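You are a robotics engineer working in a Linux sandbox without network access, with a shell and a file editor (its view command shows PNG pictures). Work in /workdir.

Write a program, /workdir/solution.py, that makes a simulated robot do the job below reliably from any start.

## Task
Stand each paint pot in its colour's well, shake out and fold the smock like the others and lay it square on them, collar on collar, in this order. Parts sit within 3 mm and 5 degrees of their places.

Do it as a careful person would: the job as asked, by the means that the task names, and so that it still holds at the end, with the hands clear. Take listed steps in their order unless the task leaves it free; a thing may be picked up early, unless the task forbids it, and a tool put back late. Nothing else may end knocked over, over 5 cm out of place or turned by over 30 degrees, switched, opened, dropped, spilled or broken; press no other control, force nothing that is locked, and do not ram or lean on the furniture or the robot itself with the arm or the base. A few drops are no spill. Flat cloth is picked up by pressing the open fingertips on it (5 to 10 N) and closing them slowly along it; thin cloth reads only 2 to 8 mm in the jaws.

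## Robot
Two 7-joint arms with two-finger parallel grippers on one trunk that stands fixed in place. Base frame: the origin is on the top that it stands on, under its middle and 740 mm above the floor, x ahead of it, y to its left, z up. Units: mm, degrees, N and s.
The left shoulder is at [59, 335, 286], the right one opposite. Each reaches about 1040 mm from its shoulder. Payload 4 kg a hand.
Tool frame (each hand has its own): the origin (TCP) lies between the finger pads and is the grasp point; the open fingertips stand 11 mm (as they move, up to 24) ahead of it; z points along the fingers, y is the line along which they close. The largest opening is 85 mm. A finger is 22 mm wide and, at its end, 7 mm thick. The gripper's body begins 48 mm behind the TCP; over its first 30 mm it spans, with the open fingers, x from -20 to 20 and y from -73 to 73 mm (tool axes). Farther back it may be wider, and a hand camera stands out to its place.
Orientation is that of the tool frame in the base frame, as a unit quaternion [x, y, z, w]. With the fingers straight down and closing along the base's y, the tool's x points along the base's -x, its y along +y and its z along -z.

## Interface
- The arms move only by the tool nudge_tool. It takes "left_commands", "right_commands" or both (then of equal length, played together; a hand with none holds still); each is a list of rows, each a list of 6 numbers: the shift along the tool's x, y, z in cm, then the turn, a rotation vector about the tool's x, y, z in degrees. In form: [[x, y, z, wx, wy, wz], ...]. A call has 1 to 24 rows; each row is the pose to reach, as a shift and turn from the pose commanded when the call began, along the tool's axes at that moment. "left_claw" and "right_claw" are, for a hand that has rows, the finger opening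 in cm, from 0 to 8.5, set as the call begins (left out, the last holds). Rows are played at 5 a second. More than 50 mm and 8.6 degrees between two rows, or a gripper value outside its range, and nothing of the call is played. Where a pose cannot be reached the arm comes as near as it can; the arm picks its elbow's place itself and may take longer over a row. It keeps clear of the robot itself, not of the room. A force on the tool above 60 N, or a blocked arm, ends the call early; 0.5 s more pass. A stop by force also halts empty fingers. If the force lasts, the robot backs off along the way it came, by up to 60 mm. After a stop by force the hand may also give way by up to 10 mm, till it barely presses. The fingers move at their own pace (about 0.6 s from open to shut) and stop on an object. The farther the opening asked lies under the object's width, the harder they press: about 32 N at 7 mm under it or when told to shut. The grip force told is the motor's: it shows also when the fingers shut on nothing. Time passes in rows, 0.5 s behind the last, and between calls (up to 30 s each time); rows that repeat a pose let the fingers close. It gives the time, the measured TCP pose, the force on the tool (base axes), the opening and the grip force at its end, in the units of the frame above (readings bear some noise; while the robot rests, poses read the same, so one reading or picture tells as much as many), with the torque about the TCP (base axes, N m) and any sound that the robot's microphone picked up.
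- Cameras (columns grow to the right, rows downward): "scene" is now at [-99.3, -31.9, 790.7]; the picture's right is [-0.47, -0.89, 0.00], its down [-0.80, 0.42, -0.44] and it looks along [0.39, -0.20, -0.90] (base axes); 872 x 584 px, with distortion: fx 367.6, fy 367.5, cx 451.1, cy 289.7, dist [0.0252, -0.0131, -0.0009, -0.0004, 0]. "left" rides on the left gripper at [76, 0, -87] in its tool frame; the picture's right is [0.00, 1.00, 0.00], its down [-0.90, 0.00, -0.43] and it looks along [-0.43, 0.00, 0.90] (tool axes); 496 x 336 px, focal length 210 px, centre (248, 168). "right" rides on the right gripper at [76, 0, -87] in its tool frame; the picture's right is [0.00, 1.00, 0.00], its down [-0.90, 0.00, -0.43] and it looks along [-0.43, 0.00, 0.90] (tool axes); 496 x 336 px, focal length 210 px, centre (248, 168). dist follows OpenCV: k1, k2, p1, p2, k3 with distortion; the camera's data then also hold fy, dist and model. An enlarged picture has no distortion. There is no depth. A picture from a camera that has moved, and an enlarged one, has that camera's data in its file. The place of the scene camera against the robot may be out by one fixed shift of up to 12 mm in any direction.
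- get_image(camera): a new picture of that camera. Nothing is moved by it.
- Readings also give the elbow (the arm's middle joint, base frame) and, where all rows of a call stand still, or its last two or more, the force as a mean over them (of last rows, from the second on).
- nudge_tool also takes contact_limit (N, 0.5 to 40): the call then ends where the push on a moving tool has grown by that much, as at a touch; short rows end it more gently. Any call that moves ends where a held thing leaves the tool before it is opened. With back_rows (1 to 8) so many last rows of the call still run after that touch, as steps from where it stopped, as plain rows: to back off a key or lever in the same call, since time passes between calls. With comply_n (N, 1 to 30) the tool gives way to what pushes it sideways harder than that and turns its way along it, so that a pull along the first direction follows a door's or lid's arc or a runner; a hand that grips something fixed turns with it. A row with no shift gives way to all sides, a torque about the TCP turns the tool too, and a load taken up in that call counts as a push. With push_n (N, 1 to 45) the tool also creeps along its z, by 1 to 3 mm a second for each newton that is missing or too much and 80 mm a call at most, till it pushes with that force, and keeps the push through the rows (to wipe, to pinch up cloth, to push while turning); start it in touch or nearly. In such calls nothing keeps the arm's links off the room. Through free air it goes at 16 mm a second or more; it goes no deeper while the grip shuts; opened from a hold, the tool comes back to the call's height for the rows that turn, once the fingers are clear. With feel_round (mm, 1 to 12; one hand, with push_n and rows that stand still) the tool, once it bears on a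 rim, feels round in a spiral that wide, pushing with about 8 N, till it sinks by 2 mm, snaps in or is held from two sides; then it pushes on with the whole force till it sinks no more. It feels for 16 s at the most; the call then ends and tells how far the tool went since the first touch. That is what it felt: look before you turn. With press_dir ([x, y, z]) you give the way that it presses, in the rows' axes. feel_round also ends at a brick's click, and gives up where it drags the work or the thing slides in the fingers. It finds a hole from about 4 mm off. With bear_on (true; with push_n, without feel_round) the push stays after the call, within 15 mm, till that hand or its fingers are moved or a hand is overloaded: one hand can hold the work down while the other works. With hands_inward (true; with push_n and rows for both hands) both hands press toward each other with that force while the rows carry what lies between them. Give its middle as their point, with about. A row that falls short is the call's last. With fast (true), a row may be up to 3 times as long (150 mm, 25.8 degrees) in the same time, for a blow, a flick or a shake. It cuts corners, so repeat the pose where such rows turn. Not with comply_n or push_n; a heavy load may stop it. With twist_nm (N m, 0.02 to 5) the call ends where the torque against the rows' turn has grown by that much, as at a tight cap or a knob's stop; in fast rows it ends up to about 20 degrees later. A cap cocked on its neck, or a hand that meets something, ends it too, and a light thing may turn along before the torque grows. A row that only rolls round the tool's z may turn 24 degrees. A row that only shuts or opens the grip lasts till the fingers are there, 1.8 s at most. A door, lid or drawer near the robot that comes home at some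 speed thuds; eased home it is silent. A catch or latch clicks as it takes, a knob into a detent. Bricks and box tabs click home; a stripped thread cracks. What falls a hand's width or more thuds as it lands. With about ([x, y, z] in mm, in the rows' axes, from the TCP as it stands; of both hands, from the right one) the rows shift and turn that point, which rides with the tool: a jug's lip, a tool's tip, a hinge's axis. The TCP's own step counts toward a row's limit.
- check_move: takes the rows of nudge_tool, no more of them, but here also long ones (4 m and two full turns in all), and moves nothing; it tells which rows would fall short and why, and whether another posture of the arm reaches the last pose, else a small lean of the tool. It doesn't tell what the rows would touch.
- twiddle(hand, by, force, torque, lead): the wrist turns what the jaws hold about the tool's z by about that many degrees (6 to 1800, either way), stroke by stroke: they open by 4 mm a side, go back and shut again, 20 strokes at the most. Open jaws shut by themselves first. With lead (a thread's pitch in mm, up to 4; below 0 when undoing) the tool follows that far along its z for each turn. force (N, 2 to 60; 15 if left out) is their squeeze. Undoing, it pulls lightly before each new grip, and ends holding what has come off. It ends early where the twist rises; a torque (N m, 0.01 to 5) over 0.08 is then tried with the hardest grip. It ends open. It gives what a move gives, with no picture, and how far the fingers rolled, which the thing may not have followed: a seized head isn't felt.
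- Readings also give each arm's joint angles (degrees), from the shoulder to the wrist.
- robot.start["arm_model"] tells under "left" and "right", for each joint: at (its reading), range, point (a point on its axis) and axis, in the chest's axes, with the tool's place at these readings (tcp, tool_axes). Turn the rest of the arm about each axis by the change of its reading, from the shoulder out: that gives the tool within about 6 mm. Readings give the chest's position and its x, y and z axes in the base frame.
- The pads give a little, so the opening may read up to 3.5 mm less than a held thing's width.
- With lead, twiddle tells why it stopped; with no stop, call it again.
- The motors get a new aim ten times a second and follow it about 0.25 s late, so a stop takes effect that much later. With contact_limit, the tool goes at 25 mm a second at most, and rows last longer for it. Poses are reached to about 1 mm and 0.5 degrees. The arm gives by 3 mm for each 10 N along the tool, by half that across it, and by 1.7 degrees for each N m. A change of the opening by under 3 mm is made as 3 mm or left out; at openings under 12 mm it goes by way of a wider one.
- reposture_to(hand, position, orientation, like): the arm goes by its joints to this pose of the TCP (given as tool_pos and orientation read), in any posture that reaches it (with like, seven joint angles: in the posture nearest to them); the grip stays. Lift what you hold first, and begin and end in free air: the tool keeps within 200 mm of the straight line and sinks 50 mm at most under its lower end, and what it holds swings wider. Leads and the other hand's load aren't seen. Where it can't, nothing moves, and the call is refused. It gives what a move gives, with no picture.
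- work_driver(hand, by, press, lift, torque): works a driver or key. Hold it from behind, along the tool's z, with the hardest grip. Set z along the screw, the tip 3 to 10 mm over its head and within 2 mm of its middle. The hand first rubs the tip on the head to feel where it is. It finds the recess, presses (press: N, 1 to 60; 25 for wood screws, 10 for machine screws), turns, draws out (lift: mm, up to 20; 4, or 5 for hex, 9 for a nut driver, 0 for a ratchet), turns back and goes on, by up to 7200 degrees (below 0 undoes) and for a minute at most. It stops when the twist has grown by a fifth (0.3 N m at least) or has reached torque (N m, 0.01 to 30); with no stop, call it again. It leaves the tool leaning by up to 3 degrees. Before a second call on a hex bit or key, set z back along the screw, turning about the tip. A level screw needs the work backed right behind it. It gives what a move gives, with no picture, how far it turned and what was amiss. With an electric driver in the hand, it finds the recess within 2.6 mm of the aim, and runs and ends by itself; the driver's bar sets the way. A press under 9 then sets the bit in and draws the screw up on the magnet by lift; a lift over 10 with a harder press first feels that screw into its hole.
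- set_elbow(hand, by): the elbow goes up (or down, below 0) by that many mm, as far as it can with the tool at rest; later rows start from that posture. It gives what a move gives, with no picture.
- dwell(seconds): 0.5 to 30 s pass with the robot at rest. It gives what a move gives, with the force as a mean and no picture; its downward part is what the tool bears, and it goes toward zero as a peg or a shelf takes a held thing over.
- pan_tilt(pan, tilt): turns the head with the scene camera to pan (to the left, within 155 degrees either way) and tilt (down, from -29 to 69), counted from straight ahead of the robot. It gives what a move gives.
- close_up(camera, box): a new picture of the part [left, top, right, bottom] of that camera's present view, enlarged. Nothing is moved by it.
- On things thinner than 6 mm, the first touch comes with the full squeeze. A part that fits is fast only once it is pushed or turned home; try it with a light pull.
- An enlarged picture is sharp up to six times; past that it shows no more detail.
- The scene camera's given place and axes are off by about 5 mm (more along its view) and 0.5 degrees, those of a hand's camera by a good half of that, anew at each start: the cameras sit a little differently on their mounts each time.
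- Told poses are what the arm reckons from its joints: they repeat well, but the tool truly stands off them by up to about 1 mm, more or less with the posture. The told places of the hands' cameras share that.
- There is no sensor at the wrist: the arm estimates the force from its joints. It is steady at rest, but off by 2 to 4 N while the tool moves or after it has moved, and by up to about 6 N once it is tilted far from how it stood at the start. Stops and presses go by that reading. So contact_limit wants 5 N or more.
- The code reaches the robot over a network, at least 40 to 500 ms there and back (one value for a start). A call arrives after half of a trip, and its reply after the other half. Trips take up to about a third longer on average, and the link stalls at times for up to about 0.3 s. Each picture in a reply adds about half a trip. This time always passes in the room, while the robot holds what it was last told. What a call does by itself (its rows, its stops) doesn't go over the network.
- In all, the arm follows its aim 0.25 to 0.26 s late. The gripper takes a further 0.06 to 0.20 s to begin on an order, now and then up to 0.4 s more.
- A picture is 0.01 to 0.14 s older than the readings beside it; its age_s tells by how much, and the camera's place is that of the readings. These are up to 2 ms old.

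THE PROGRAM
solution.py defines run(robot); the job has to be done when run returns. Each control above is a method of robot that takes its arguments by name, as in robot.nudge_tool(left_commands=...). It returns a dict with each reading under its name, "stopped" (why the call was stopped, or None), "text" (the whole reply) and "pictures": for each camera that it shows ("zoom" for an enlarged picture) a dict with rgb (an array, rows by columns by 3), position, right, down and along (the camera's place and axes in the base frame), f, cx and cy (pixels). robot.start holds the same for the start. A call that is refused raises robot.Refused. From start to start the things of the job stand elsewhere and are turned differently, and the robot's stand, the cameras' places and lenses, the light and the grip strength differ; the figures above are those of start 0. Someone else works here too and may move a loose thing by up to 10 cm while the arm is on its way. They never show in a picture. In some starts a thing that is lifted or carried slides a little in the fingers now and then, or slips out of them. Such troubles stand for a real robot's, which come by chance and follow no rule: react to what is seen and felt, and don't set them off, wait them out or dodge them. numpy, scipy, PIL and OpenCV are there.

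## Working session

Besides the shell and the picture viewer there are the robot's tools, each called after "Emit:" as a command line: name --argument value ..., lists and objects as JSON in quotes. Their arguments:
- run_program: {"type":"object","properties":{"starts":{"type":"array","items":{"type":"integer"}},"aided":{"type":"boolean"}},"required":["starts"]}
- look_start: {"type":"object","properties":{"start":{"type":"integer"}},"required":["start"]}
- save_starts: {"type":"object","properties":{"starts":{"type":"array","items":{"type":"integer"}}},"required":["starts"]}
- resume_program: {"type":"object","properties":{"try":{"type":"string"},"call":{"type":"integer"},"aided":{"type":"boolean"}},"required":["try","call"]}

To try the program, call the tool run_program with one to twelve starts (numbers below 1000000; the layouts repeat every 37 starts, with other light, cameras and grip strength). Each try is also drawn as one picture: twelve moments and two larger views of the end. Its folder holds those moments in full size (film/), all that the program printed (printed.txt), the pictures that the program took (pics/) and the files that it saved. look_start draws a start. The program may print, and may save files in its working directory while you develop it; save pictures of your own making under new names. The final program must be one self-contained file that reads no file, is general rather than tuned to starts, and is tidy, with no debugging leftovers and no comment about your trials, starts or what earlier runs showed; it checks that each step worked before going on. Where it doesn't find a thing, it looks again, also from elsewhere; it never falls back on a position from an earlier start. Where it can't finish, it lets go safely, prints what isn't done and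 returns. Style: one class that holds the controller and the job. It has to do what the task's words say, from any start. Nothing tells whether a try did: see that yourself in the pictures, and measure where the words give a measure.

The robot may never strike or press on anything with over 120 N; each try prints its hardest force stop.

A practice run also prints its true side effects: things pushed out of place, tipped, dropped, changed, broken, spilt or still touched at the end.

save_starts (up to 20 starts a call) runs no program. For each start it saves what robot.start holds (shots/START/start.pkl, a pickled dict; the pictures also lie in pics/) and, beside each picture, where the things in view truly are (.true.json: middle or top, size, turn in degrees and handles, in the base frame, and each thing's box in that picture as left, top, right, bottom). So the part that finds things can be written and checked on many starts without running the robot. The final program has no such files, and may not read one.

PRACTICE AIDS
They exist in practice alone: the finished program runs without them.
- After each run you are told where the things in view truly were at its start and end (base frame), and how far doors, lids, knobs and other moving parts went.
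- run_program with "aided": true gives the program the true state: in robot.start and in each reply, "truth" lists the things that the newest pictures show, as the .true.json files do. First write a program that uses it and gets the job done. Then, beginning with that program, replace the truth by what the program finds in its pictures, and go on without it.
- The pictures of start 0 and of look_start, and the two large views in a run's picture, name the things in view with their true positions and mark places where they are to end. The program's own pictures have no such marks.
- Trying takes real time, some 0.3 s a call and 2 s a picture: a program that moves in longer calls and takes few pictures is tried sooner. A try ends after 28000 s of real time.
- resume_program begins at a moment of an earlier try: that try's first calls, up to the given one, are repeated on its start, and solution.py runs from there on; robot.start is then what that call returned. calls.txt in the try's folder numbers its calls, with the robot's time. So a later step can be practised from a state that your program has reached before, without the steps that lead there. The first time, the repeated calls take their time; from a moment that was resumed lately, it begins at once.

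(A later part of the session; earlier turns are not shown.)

```bash
cd /workdir && cat dev/trace.py dev/full.py dev/show.py dev/t_seq.py dev/t_holder.py dev/t_final.py dev/t_flaps.py; cat src/z_note.py
```

```text
import time, pickle, os
np.set_printoptions(precision=1, suppress=True, linewidth=220)
def log(*a, **k):
    with open('log.txt', 'a') as f: print(*a, file=f)
class Traced(Job):
    n = 0; truth = None; quiet = False; t0 = time.time()
    def __init__(s, robot):
        if 'arm_model' not in robot.start:
            robot.start['arm_model'] = pickle.load(open('/workdir/shots/1/start.pkl', 'rb'))['arm_model']
        s.truth = robot.start.get('truth')
        super().__init__(robot)
    def call(s, control, **k):
        t = time.time()
        try: o = super().call(control, **k)
        except s.robot.Refused as e:
            log(f'[-] {control} REFUSED {e}', flush=True); raise
        s.n += 1
        if o.get('truth'): s.truth = o['truth']
        msg = f'[{s.n}] {control} {k.get("camera", "")} real={time.time()-t:.1f}/{time.time()-s.t0:.0f}'
        if 'left_tool_pos' in o:
            msg += f' t={o["t"]} {o["stopped"] or ""} ' + ' '.join(f'{a}={v}' for a, v in k.items() if 'commands' not in a and a not in ('position', 'orientation', 'like'))
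            for h in HANDS:
                if h+'_commands' in k or k.get('hand') == h:
                    msg += f'\n      {h[0].upper()} n={len(k.get(h+"_commands", []))} {s.where(h)} w={o[h+"_grip_width"]} F={o[h+"_wrist_force"]} q={[round(x) for x in o[h+"_joint angles"]]}'
            extra = [l for l in o['text'].split('\n') if l.split(':')[0] not in o and l != o['stopped']]
            if extra: msg += '\n      ' + ' | '.join(extra)
        elif control == 'check_move': msg += ' ' + o['text']
        log(msg)
        return o
    def move(s, ways, *a, **k):
        ok = super().move(ways, *a, **k)
        if not ok: log('   SHORT', {h: (w if isinstance(w, np.ndarray) else w[-1]) for h, w in ways.items()}, flush=True)
        return ok
    def note(s, *things): log('NOTE', *things)
    def keep(s, name, picture, **more):
        p = {k: v for k, v in picture.items() if k != 'tones'}
        p.update(more, truth=s.truth, table=dict(s.table_colour), state={k: v for k, v in s.state.items() if k != 'pictures'})
        pickle.dump(p, open(f'{s.n:03d}_{name}.pkl', 'wb'))
    def memo(s):
        s.grip({'right': None})
        s.at = {k: s.state[k] for k in ('t', 'left_tool_pos', 'right_tool_pos')}
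        pickle.dump({k: v for k, v in s.__dict__.items() if k not in ('robot', 'state', 'truth')}, open(f'memo_{s.n:03d}.pkl', 'wb'))
    def recall(s, path):
        s.__dict__.update(pickle.load(open(path, 'rb')))
ATTEMPTS = 2
class Late(Exception): pass
class Timed(Traced):
    def memo(s):
        if time.time() - s.t0 > 2900: raise Late()
        super().memo()
def run(robot):
    j = Timed(robot)
    try: j.run()
    except Late: print('LATE')
    log('TRUTH end', j.truth)
"""montage of a run's kept pictures: ortho views for hand pictures, crops for scene pictures"""
from t_fit import *
ims=[]
for pat in sys.argv[3:]:
  for f in sorted(glob.glob('/workdir/runs/'+pat+'.pkl')):
    if 'memo' in f: continue
    j,p=load(f)
    name=f.split('runs/')[1][:-4].replace('_start','/')
    sm=[t for t in p['truth'] or [] if 'own_corners' in t]
    if p['rgb'].shape[1]==872:
        hands=np.mean([p['state'][h+'_tool_pos'] for h in HANDS],0) if 'one' not in f else np.array(p['state']['right_tool_pos'])
        c=project(p,hands-[0,0,40]).astype(int); x=np.clip(c[0]-140,0,872-280); y=np.clip(c[1]-140,0,584-280)
        im=cv2.resize(p['rgb'][y:y+280,x:x+280,::-1],(550,550),interpolation=cv2.INTER_CUBIC)
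    elif p.get('raw'):
        im=np.pad(p['rgb'][...,::-1],((80,80),(0,0),(0,0))).copy()
    else:
        z=p.get('z',8)
        c=p.get('centre')
        if c is None:
            points,known,patches=j.cloth_patches(p,8,j.pile) if 'pile' not in f else (None,None,None)
            c=points[patches[0]].mean(0) if patches else j.pile[:2]
        reach=p.get('reach',280)
        im,px=view(j,p,np.array(c),reach,z,reach/275)
        for t in sm:
            for a in px(np.array(t['own_corners'])[:,:2]): cv2.circle(im,tuple(a),4,(0,255,0),1)
        for a in px(np.array(p.get('marks',np.zeros((0,2))))): cv2.circle(im,tuple(a),3,(0,0,255),-1)
        for k in range(0,2*reach,100): cv2.line(im,(int(k*275/reach),544),(int(k*275/reach),550),(255,0,0),2)
    if sm: name+=f" z{sm[0]['top_z']:.0f}"
    cv2.putText(im,name,(4,22),0,.7,(255,0,255),2); ims.append(im)
mont(ims,int(sys.argv[1]),int(sys.argv[2]))
"""per run: last lay, strip, package, final, with the true neck (red) and own corners (green)"""
from t_fit import *
ims=[]
run=sys.argv[1]
for s in sys.argv[2].split(','):
    d=f'/workdir/runs/{run}_start{s}'
    fin=sorted(glob.glob(d+'/*_final.pkl'))[-1]; n=int(fin.split('/')[-1].split('_')[0])
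    sm=[f for f in sorted(glob.glob(d+'/*_smock.pkl')) if int(f.split('/')[-1].split('_')[0])<n]
    for f,z,reach in ((sm[-4],5,250),(sm[-3],8,250),(sm[-1],22,150),(fin,68,150)):
        j,p=load(f)
        points,known,patches=j.cloth_patches(p,z,None if f==fin else p['pile'])
        c=points[patches[0]].mean(0)
        im,px=view(j,p,c,reach,z,reach/275)
        for t in p['truth'] or []:
            if 'own_corners' in t:
                for a in px(np.array(t['own_corners'])[:,:2]): cv2.circle(im,tuple(a),4,(0,255,0),2)
                cv2.circle(im,tuple(px(np.array(t['neck'][:2]))),4,(0,0,255),2)
        cv2.putText(im,f.split('runs/')[1][:-4].replace('_start','/'),(4,22),0,.7,(255,0,255),2); ims.append(im)
mont(ims,4,int(sys.argv[3]) if len(sys.argv)>3 else 1800)
from t_fit import *
import re
for d in sys.argv[1:]:
  prev=None
  for f in sorted(glob.glob('/workdir/runs/'+d+'/[0-9]*.pkl')):
    p=pickle.load(open(f,'rb'))
    pots=np.array([t['centre'][:2] for t in p['truth'] or [] if t['name']=='paint pot'])
    if len(pots)==5:
        m=pots.mean(0)
        if prev is None or norm(m-prev[0])>1.2: print(f[14:],np.round(m,1).tolist(),'after',prev[1][-14:] if prev else '')
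        prev=(m,f)
from t_fit import *
np.set_printoptions(precision=0,suppress=True,linewidth=200)
for pat in sys.argv[1:]:
  for f in sorted(glob.glob('/workdir/runs/'+pat+'/*_final.pkl')):
    j,p=load(f); n=int(f.split('/')[-1].split('_')[0])
    ms=[m for m in glob.glob(f.rsplit('/',1)[0]+'/memo_*') if int(m.split('_')[-1][:-4])<n]
    pile=pickle.load(open(max(ms,key=lambda m:int(m.split('_')[-1][:-4])),'rb'))['pile']
    points,_,patches=j.cloth_patches(p,68)
    flat=local(points[patches[0]],pile)
    rows=[flat[abs(flat[:,1]-y)<3,0] for y in range(-85,100,5)]
    sides=np.array([[r.max(initial=0),-r.min(initial=0)] for r in rows])
    mid=sides[:,0]-sides[:,1]
    print(f[14:-10],'over',np.r_[flat.max(0),-flat.min(0)]-np.tile(FOLDED/2,2),'median',np.median(sides,0)-94.5,'bulge',sides.max(0)-np.median(sides,0),'turn %.1f'%np.degrees(np.polyfit(range(-85,100,5),mid/2,1)[0]),'pile',pile)
"""true flap widths and neck place at the last lay, the strip, the package and on the pile"""
from t_fit import *
def edge(flat,y,s): 
    return (s*flat[abs(flat[:,1]-y)<12,0]).max()
for pat in sys.argv[1:]:
 for fin in sorted(glob.glob(f'/workdir/runs/{pat}/*_final.pkl')):
    d=fin.rsplit('/',1)[0]; n=int(fin.split('/')[-1].split('_')[0])
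    sm=[f for f in sorted(glob.glob(d+'/*_smock.pkl')) if int(f.split('/')[-1].split('_')[0])<n]
    out=fin[14:-10].ljust(16)
    for kind,f,z in (('lay',sm[-4],5),('strip',sm[-3],8),('pack',sm[-1],22),('pile',fin,68)):
        j,p=load(f)
        points,known,patches=j.cloth_patches(p,z,None if f==fin else p['pile'])
        cells=points[patches[0]]
        t=[t for t in p['truth'] if 'own_corners' in t][0]
        hem=np.array(t['own_corners'])[:2,:2]; neck=np.array(t['neck'][:2])
        if kind=='lay':
            a=min(np.arange(-12,12.1,.5)+bearing(-j.forward),key=lambda a:np.percentile(cells@heading(a),99)-cells.mean(0)@heading(a))
            fr=np.r_[0,0,a+90]
        elif kind=='pile':
            ms=[m for m in glob.glob(d+'/memo_*') if int(m.split('_')[-1][:-4])<n]
            fr=pickle.load(open(max(ms,key=lambda m:int(m.split('_')[-1][:-4])),'rb'))['pile']
        else: fr=boxed(cells,bearing(-j.leftward))[0]
        flat=local(cells,fr); hem=local(hem,fr); neck=local(neck,fr); hem=hem[np.argsort(-hem[:,0])]
        y0=flat[:,1].min()
        if kind=='lay': out+=' | flap %3.0f neck %3.0f'%(edge(flat,y0+25,1)-hem[0,0],edge(flat,neck[1]-70,1)-neck[0])
        if kind=='strip': out+=' | flaps n %3.0f f %3.0f w %3.0f %3.0f %3.0f neck n %3.0f f %3.0f'%(edge(flat,25,1)-hem[0,0],edge(flat,25,-1)+hem[1,0],*[edge(flat,y,1)+edge(flat,y,-1) for y in (25,215,350)],edge(flat,350,1)-neck[0],edge(flat,350,-1)+neck[0])
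        if kind=='pack': out+=' | hem %3.0f %3.0f neck %3.0f'%(hem[0,0],hem[1,0],neck[0]-(edge(flat,20,1)-edge(flat,20,-1))/2)
        if kind=='pile': out+=' | hem %4.0f %4.0f neck %3.0f %3.0f top %.0f'%(hem[0,0],hem[1,0],*neck,t['top_z'])
    print(out)

    def note(self, *things):
        pass

    def keep(self, *things, **more):
        pass

    def memo(self):
        pass
```

```bash
cd /workdir/dev && python show.py 5 2000 '043_start1/*_smock' && cp v.jpg v1.jpg && python show.py 4 1800 '043_start22/*_smock' && cp v.jpg v2.jpg; python t_flaps.py '043_*'; python t_final.py '043_*'
```

```text
043_start12/339  | flap  73 neck  82 | flaps n  73 f  58 w 156 172 180 neck n  80 f 100 | hem  32 -43 neck   9 | hem   64  -23 neck -14 100 top 86
043_start13/297  | flap  75 neck  93 | flaps n  79 f  60 w 168 183 195 neck n  89 f 106 | hem  12 -25 neck   8 | hem   69  -42 neck -13 116 top 88
043_start18/316  | flap  62 neck  87 | flaps n  61 f  78 w 156 171 177 neck n  86 f  92 | hem  10 -12 neck  -2 | hem   42  -52 neck -14  93 top 87
043_start30/346  | flap  77 neck  88 | flaps n  83 f  58 w 156 171 186 neck n  89 f  97 | hem -18 -38 neck   0 | hem   55  -14 neck  -9  91 top 87
043_start33/327  | flap  68 neck  86 | flaps n  65 f  72 w 156 174 183 neck n  87 f  97 | hem  46 -15 neck  -9 | hem   54  -77 neck  48 103 top 91
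043_start34/319  | flap  76 neck  89 | flaps n  84 f  63 w 162 171 186 neck n  89 f  97 | hem  14 -10 neck  -2 | hem   65  -57 neck   5 101 top 88
043_start36/394  | flap  70 neck  84 | flaps n  73 f  52 w 153 168 180 neck n  83 f  97 | hem   4 -24 neck   0 | hem   28  -18 neck  -5 114 top 88
043_start6/283   | flap  79 neck  87 | flaps n  90 f  64 w 162 174 189 neck n  83 f 105 | hem  34  -5 neck  -3 | hem   35  -49 neck  15 108 top 87
043_start7/312   | flap  61 neck  98 | flaps n  62 f  69 w 150 181 189 neck n  90 f  99 | hem   1 -35 neck   1 | hem   49  -37 neck -12 116 top 86
043_start12/339 over [ -5. -11.  14.   4.] median [-8.  8.] bulge [3. 6.] turn -1.8 pile [ 396. -254. -180.]
043_start13/297 over [ 4.  7.  8. -2.] median [1. 5.] bulge [3. 3.] turn -2.1 pile [ 337. -318. -180.]
043_start18/316 over [-3. -9.  9.  5.] median [-3.  3.] bulge [0. 6.] turn -2.6 pile [ 389. -348. -180.]
043_start30/346 over [  4. -11.   8.   7.] median [4. 2.] bulge [0. 6.] turn -0.9 pile [ 336. -312. -180.]
043_start33/327 over [19.  5. 26.  0.] median [ 7. 17.] bulge [12.  9.] turn -0.2 pile [ 340. -366. -180.]
043_start34/319 over [11. -9. 13. -1.] median [8. 7.] bulge [3. 6.] turn -3.3 pile [ 396. -353. -180.]
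043_start36/394 over [15.  6.  3. -7.] median [-3. -0.] bulge [18.  3.] turn -2.2 pile [ 347. -299. -180.]
043_start6/283 over [17. -1. 15. 11.] median [11.  6.] bulge [6. 8.] turn 4.1 pile [ 607. -142. -135.]
043_start7/312 over [ 2.  9. 13.  2.] median [-1.  7.] bulge [3. 6.] turn -3.3 pile [ 399. -252. -180.]
```

View /workdir/dev/v1.jpg

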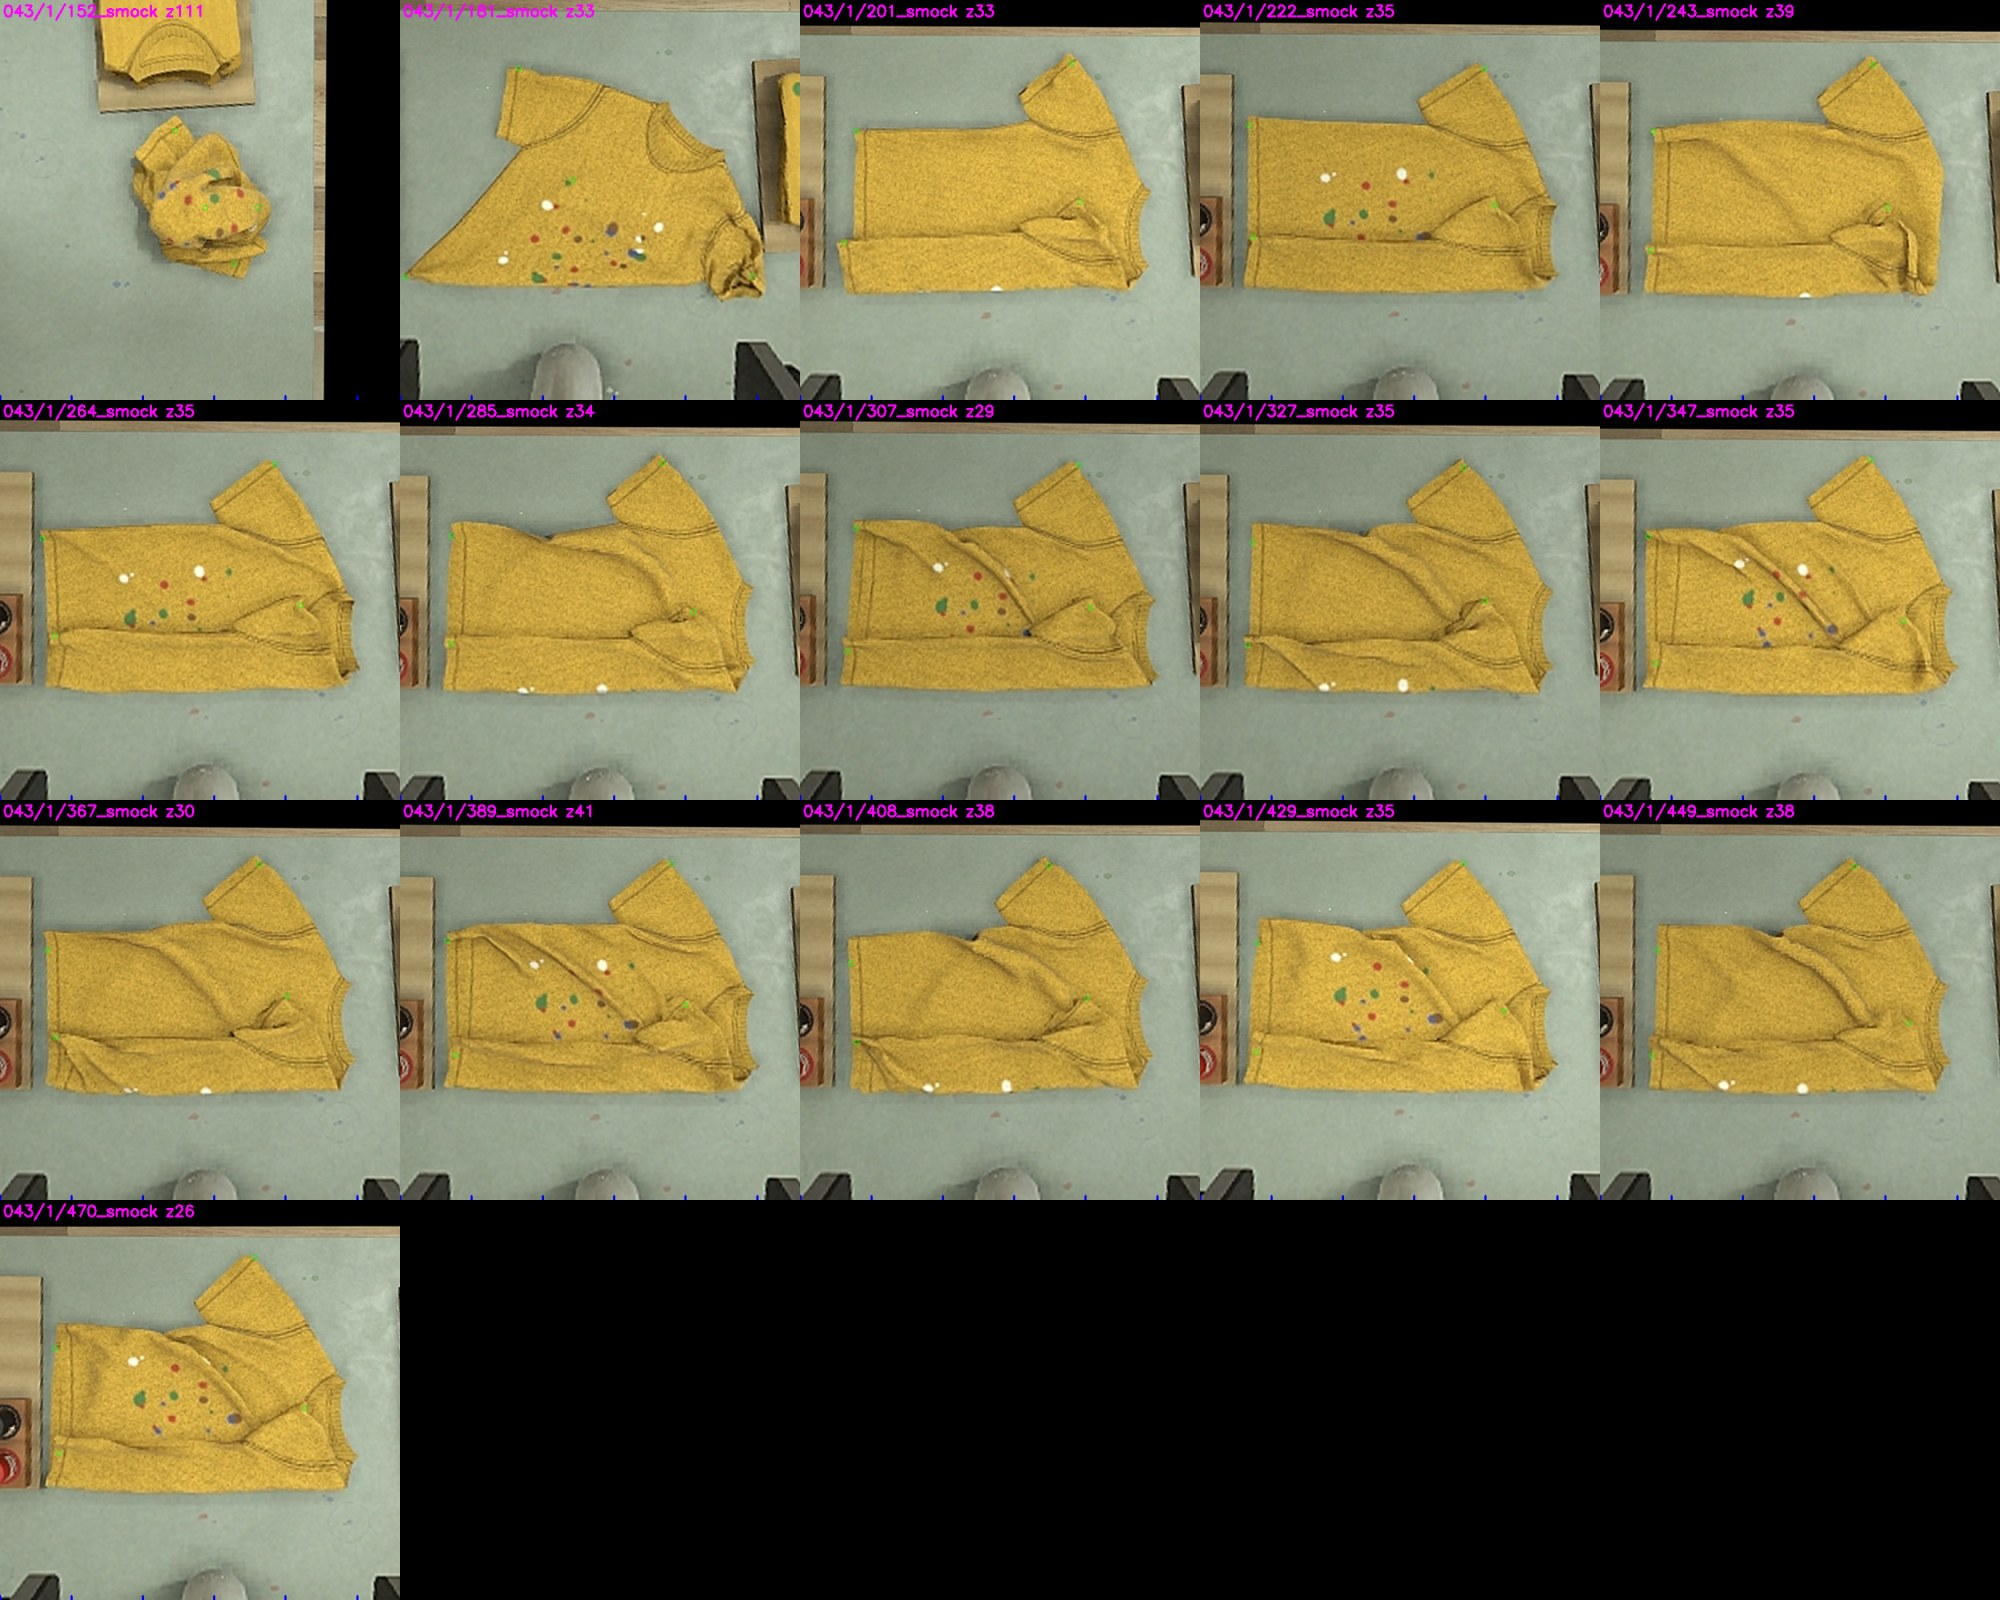

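View /workdir/dev/v2.jpg

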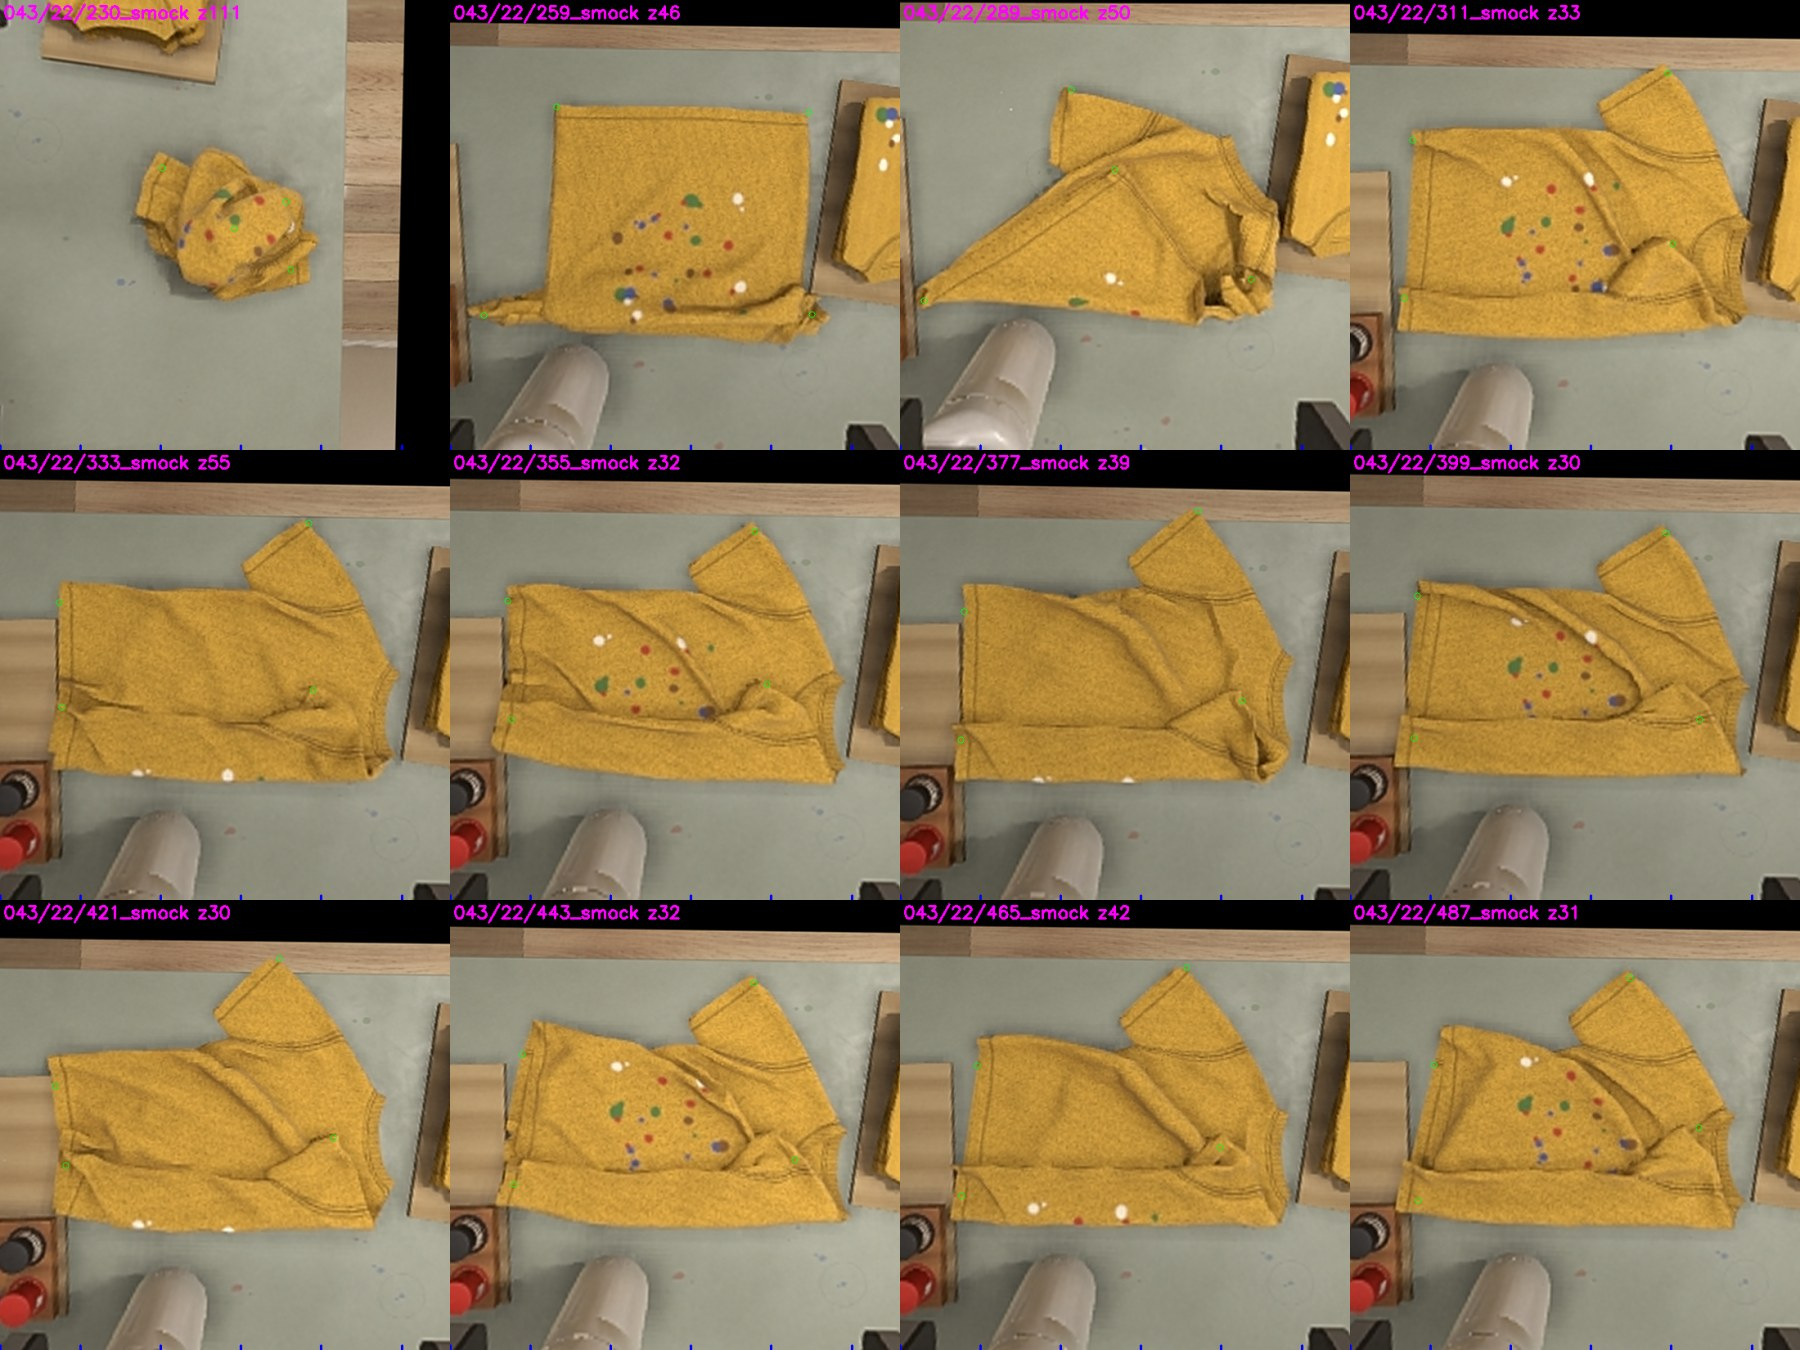

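```bash
cd /workdir && for s in 34 18 13 30 7 12 6; do echo "=== $s"; grep -E "NOTE (fit|span|folded|overhang)" runs/043_start$s/log.txt | cut -c1-200 ; done
```

```text
=== 34
NOTE fit [  168.5 -1210.6    89.2] [ -53. -183.] misfit 11.5 hem 178 neck 134 area 289 [ 6.5 84.7 37.5 31.1 -5.5] True False
NOTE span 459.1859163113655
NOTE fit [  84.3 -318.7  316.5] [-207.7 -181.5] misfit 3.9 hem -97 neck 200 area 856 [ -1.1 161.6 104.2  -3.1   2.8] True False
NOTE span 355.0490949183492
NOTE fit [ 232.7 -233.8  282.8] [-196.8 -177. ] misfit 6.4 hem 28 neck 76 area 913 [ 1.4 37.4 -2.2 18.6  2.1] True True
NOTE span 347.45672855302104
NOTE fit [ 259.2 -201.   279. ] [-201.7 -177.5] misfit 3.1 hem 51 neck 96 area 1038 [ -1.9  13.6   0.4 -12.2   3.2] False False
NOTE span 359.4379829779836
NOTE fit [ 291.3 -216.7  273.8] [-208.1 -178. ] misfit 3.8 hem 76 neck 88 area 1099 [ -1.2 -11.3  -8.1 -12.8  -2.9] True True
NOTE span 357.1928125818892
NOTE fit [ 289.6 -216.1  273. ] [-211. -178.] misfit 3.8 hem 71 neck 86 area 1053 [ -1.2  -6.3 -10.4  -5.2  -2.4] False True
NOTE folded [ 471.8 -208.5  -90.6] [174.5 431.5] neck 4 bulge 12 fill 0.97
NOTE folded [469.4  95.5 -89.6] [181.6 204.4] neck 0 bulge 2 fill 0.96
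NOTE folded [467.9  94.  -88.7] [182.6 205.4] neck 2 bulge 4 fill 0.95
NOTE overhang [10.6 -9.1 13.4 -0.9] neck [ -2. 103.] 3.3 [ -5.6  -5.  -19.  -17.   -9.4]
=== 18
NOTE fit [-187.6 -656.6  339.8] [  87.5 -173. ] misfit 11.2 hem -157 neck 173 area 294 [  6.2 221.6  76.8   9.1  -5.5] True False
NOTE span 483.1153178458059
NOTE fit [  91.2 -314.9  314.2] [-211.4 -181.5] misfit 5.0 hem -94 neck 198 area 831 [ -0.  159.1 102.3   8.   -1.4] True False
NOTE span 355.8501350037797
NOTE fit [ 262.8 -228.9  276. ] [-198.4 -177. ] misfit 5.7 hem 53 neck 66 area 966 [ 0.7 11.6  7.5 -0.5  0.9] True True
NOTE span 359.1060180000091
NOTE fit [ 300.  -216.5  271.5] [-212.2 -178.5] misfit 3.6 hem 82 neck 86 area 1096 [ -1.4 -10.9 -10.4 -12.8  -3.4] False True
NOTE folded [ 470.1 -211.7  -91.1] [172.3 437. ] neck 4 bulge 8 fill 0.97
NOTE folded [469.4  97.5 -93.1] [172.8 208.5] neck -4 bulge 2 fill 0.96
NOTE folded [471.2  99.2 -93.1] [172.5 211.1] neck -14 bulge 3 fill 0.95
NOTE overhang [-3.1 -8.9  9.1  4.9] neck [-16.  99.] 5.3 [ -9.9  -5.   -5.  -13.   -8.6]
=== 13
NOTE fit [-113.2 -512.4  267. ] [ -94.4 -198. ] misfit 12.0 hem -37 neck 40 area 299 [  7.  102.3  34.4 183.1   7.9] True False
NOTE span 466.9749421930933
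NOTE fit [  15.6 -155.   314.2] [-136.8 -184. ] misfit 4.6 hem -92 neck 205 area 886 [ -0.4 156.8 109.4  -1.8  -2.8] True False
NOTE span 358.43849962092077
NOTE fit [176.  -68.2 281.2] [-126.9 -176.5] misfit 4.3 hem 48 neck 92 area 1012 [-0.7 17.  -4.4 -2.5  5.1] True True
NOTE span 355.00195535297183
NOTE fit [220.3 -59.4 273. ] [-141.1 -178. ] misfit 3.4 hem 77 neck 93 area 1090 [ -1.6 -12.4  -3.3 -12.5  -0.4] False True
NOTE folded [371.1 -57.2 -90.3] [185.1 431.9] neck 5 bulge 5 fill 0.97
NOTE folded [361.   32.4 -89.2] [186.  210.9] neck 3 bulge 2 fill 0.95
NOTE folded [359.9  34.2 -88.5] [185.6 211.6] neck 5 bulge 3 fill 0.95
NOTE overhang [ 4.4  6.7  7.6 -1.7] neck [-18. 125.] 4.0 [-11.4  -8.   -3.   -3.  -10.8]
=== 30
NOTE fit [ 121.  -450.7  201.8] [  16.1 -185.5] misfit 11.4 hem 158 neck -10 area 296 [  6.4  64.5  84.1 208.1   6.6] True False
NOTE span 471.43228695246245
NOTE fit [  13.4 -116.2  315.8] [-135.  -184.5] misfit 4.3 hem -93 neck 213 area 900 [ -0.7 158.3 116.8   1.2  -2.5] True False
NOTE span 358.18270458776374
NOTE fit [169.  -41.6 283.5] [-136.1 -178. ] misfit 6.0 hem 36 neck 86 area 958 [ 1.  28.7 -9.6 22.9  8.3] True True
NOTE span 358.63539846995405
NOTE fit [220.6  -9.9 274.5] [-141.7 -178. ] misfit 3.6 hem 80 neck 98 area 1115 [ -1.4 -13.5   1.9 -12.9  -3.4] False True
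NOTE span 358.2966994951354
NOTE fit [218.1 -19.8 271.5] [-146.7 -179.5] misfit 4.1 hem 72 neck 76 area 1071 [ -0.9  -6.7  -2.5 -11.9  -1.1] True True
NOTE span 358.29412886821297
NOTE fit [217.2 -16.9 272.2] [-145.8 -179.5] misfit 3.8 hem 72 neck 90 area 1082 [ -1.2  -7.   -5.9 -12.6  -1.6] False True
NOTE folded [369.  -11.3 -90.9] [174.2 437.2] neck 5 bulge 9 fill 0.97
NOTE folded [357.1  33.7 -93.6] [175.3 205.7] neck -1 bulge 3 fill 0.97
NOTE folded [357.3  32.2 -93.7] [175.2 205.9] neck -0 bulge 3 fill 0.96
NOTE overhang [  3.7 -10.7   8.3   6.7] neck [-16.  93.] 5.6 [-10.7  -5.   -5.   -7.   -8. ]
=== 7
NOTE fit [  57.4 -940.2   68.2] [-276.5 -207. ] misfit 11.9 hem 199 neck 136 area 293 [  6.9 106.2  39.6  36.8  -5.5] True False
NOTE span 482.49501316293276
NOTE fit [ 87.8 -55.5 313.5] [-177.2 -177. ] misfit 5.7 hem -76 neck 190 area 825 [  0.7 141.2  93.7   0.9   1.9] True False
NOTE span 357.9441490270044
NOTE fit [277.5  41.1 273. ] [-209.2 -178. ] misfit 4.7 hem 70 neck 78 area 1009 [-0.3 -5.  -4.  -9.2 -0.6] True True
NOTE span 358.26107321452673
NOTE fit [290.9  40.7 273. ] [-218.6 -179. ] misfit 3.3 hem 74 neck 94 area 1067 [-1.7 -8.8 -1.5 -7.3 -3.6] False True
NOTE folded [469.8  45.2 -92. ] [180.9 425.2] neck -0 bulge 7 fill 0.96
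NOTE folded [470.1  48.9 -91.9] [180.1 430.2] neck 0 bulge 7 fill 0.95
NOTE folded [452.2 109.4 -95.8] [184.  223.3] neck -1 bulge 3 fill 0.94
NOTE folded [450.  108.5 -94.8] [184.3 220.7] neck 0 bulge 4 fill 0.94
NOTE overhang [ 1.7  9.3 13.3  1.7] neck [-16. 121.] 6.0 [-5.7 -5.  -5.  -7.  -9.3]
=== 12
NOTE fit [ -25.  -498.6  276.8] [-142.9 -192.5] misfit 12.0 hem -51 neck 48 area 295 [  7.  116.1  26.5 184.9  11.2] True False
NOTE span 446.2112506568729
NOTE fit [  87.3 -117.7  315.8] [-202.5 -183. ] misfit 3.8 hem -90 neck 208 area 905 [ -1.2 155.3 112.1  -7.1  -1. ] True False
NOTE span 342.78825537103313
NOTE fit [243.6 -12.7 276.8] [-200.7 -177. ] misfit 5.0 hem 44 neck 66 area 948 [-0.  21.5  7.8 -5.8  3.1] True False
NOTE span 356.9080114618373
NOTE fit [282.1 -15.1 271.5] [-212.8 -179. ] misfit 3.4 hem 69 neck 79 area 1034 [-1.6 -4.3 -5.2 -5.8  0.1] False True
NOTE folded [469.   -8.7 -91.5] [173.1 431. ] neck 11 bulge 5 fill 0.97
NOTE folded [453.7  96.7 -91.1] [175.7 208.4] neck -7 bulge 2 fill 0.94
NOTE folded [454.1  96.9 -91.6] [174.8 208.5] neck -6 bulge 3 fill 0.94
NOTE overhang [ -4.7 -11.1  13.7   4.1] neck [-18.  91.] 4.6 [-5.3 -5.  -3.  -5.  -3.9]
=== 6
NOTE fit [ 507.7 -960.4   79.5] [-267.9 -159.2] misfit 10.9 hem -120 neck 122 area 293 [  5.9 185.5  26.4  13.3  -2.7] True False
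NOTE span 461.13610363203793
NOTE fit [ 208.9 -236.9    1.5] [ -88.6 -135.2] misfit 4.2 hem -89 neck 203 area 873 [ -0.8 153.7 107.3  -3.    2.1] True False
NOTE span 355.6934494829468
NOTE fit [236.1 -42.7 323.2] [ -94.4 -132.8] misfit 5.8 hem 37 neck 75 area 962 [ 0.8 27.9 -0.8 -5.   2.7] True True
NOTE span 357.4077386276185
NOTE fit [264.5  -8.1 318. ] [-118.2 -135.2] misfit 3.2 hem 65 neck 89 area 1059 [ -1.8  -0.3  -6.6 -12.3  -0.7] False True
NOTE folded [392.1 131.4 -46.7] [178.6 430.4] neck 11 bulge 9 fill 0.97
NOTE folded [385.9 130.4 -41.2] [190.1 217. ] neck -3 bulge 2 fill 0.94
NOTE folded [385.8 130.3 -41.3] [189.7 219.1] neck -3 bulge 4 fill 0.93
NOTE overhang [16.9 -0.5 14.7 11.2] neck [ 10. 111.] 5.8 [ -2.1  -2.5 -11.  -17.   -8.1]
```

```bash
cd /workdir && sed -n '/def lay_side/,/return taut/p' src_bak3/d_cloth.py; cd dev; python t_holder.py 043_start22 043_start30 043_start7 043_start12 043_start33 043_start1 043_start0 043_start36; cat t_fit.py | head -30
```

```text
    def lay_side(self, frame):
        """Shakes out the smock that is held by one side, draws it in over the table's edge and folds that side in.

        True if the whole length of that side was stretched between the hands.
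        """
        left, right, depth = self.bench()
        rise = np.array([0, abs(local(self.where('right')[:2], frame)[0]) - 138])
        middle = np.clip(right + 251, left - 205, left - 183)
        held = self.shake_out(middle, rise, 370)
        if held:
            span, yaws = held[0] - 16, held[1]
            fold = max(-355, -depth)
            self.follow([self.carry(40, 230 + rise, span, middle, yaws), self.carry(-170, 200 + rise, span, middle, yaws),
                         self.carry(fold, 95 + 1.3 * rise, span, middle, yaws)], step=35)
            landing = fold + 38 + rise
            self.follow([self.carry(fold, 48 + rise, span, middle, yaws, -5),
                         self.carry(landing - 15, 32 + rise / 3, span, middle, yaws, -28),
                         self.carry(landing, 18, span, middle, yaws, -35)], step=18)
            self.smock = self.spot(self.far + fold + 150, middle - 40)
        taut = bool(held) and held[0] > 349 and self.holds_cloth(*HANDS)
        self.put_down(self.forward)
        return taut
043_start22/225_pile.pkl [107.2, -101.6] after 
043_start22/311_smock.pkl [99.6, -102.8] after /289_smock.pkl
043_start30/163_pile.pkl [184.0, 115.0] after 
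043_start30/346_final.pkl [181.8, 122.4] after /329_smock.pkl
043_start7/168_pile.pkl [281.4, 165.8] after 
043_start7/271_smock.pkl [282.0, 170.6] after /258_smock.pkl
043_start12/213_pile.pkl [284.8, 111.0] after 
043_start33/192_pile.pkl [234.6, -68.0] after 
043_start33/299_smock.pkl [232.6, -26.8] after /283_smock.pkl
043_start1/148_pile.pkl [282.2, 15.0] after 
043_start0/263_pile.pkl [180.8, 165.0] after 
043_start36/198_pile.pkl [231.0, -34.0] after 
import sys,glob,pickle,time
sys.path.insert(0,'/workdir/dev')
from job import *
from mont import mont
np.set_printoptions(precision=0,suppress=True,linewidth=200)
def load(f):
    p=pickle.load(open(f,'rb'))
    run=f.rsplit('/',1)[0]
    memos=sorted(glob.glob(run+'/memo_*.pkl'))
    j=Job.__new__(Job); j.__dict__.update(pickle.load(open(memos[-1],'rb'))); j.state=p['state']
    cam='right'
    t=cv2.GaussianBlur(p['rgb'].astype(np.float32),(0,0),.7)/p['table'][cam]
    if p['rgb'].shape[:2]==(336,496) and abs(p['f']-210)<15: t[int(CLEAR_ROWS*len(t)):]=np.nan
    p['tones']=t
    return j,p
def view(j,p,centre,reach=330,z=8,step=1.2):
    a=np.arange(reach,-reach,-step)
    pts=centre+a[:,None,None]*j.forward+a[None,:,None]*j.leftward
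    uv=project(p,lifted(pts,z)).astype(np.float32)
    im=cv2.remap(p['rgb'][...,::-1],uv[...,0],uv[...,1],cv2.INTER_CUBIC)
    px=lambda q:np.stack([(reach-(q-centre)@j.leftward)/step,(reach-(q-centre)@j.forward)/step],-1).round().astype(np.int32)
    return im,px
def dense(P,n=12):
    return np.vstack([np.linspace(a,b,n) for a,b in zip(P,np.roll(P,-1,0))])
FULL=np.vstack([HALF_OUTLINE,HALF_OUTLINE[::-1]*[-1,1]])
if __name__=='__main__':
    ims=[]
    for pat in sys.argv[3:]:
      for f in sorted(glob.glob('/workdir/runs/'+pat+'.pkl')):
        j,p=load(f)
```

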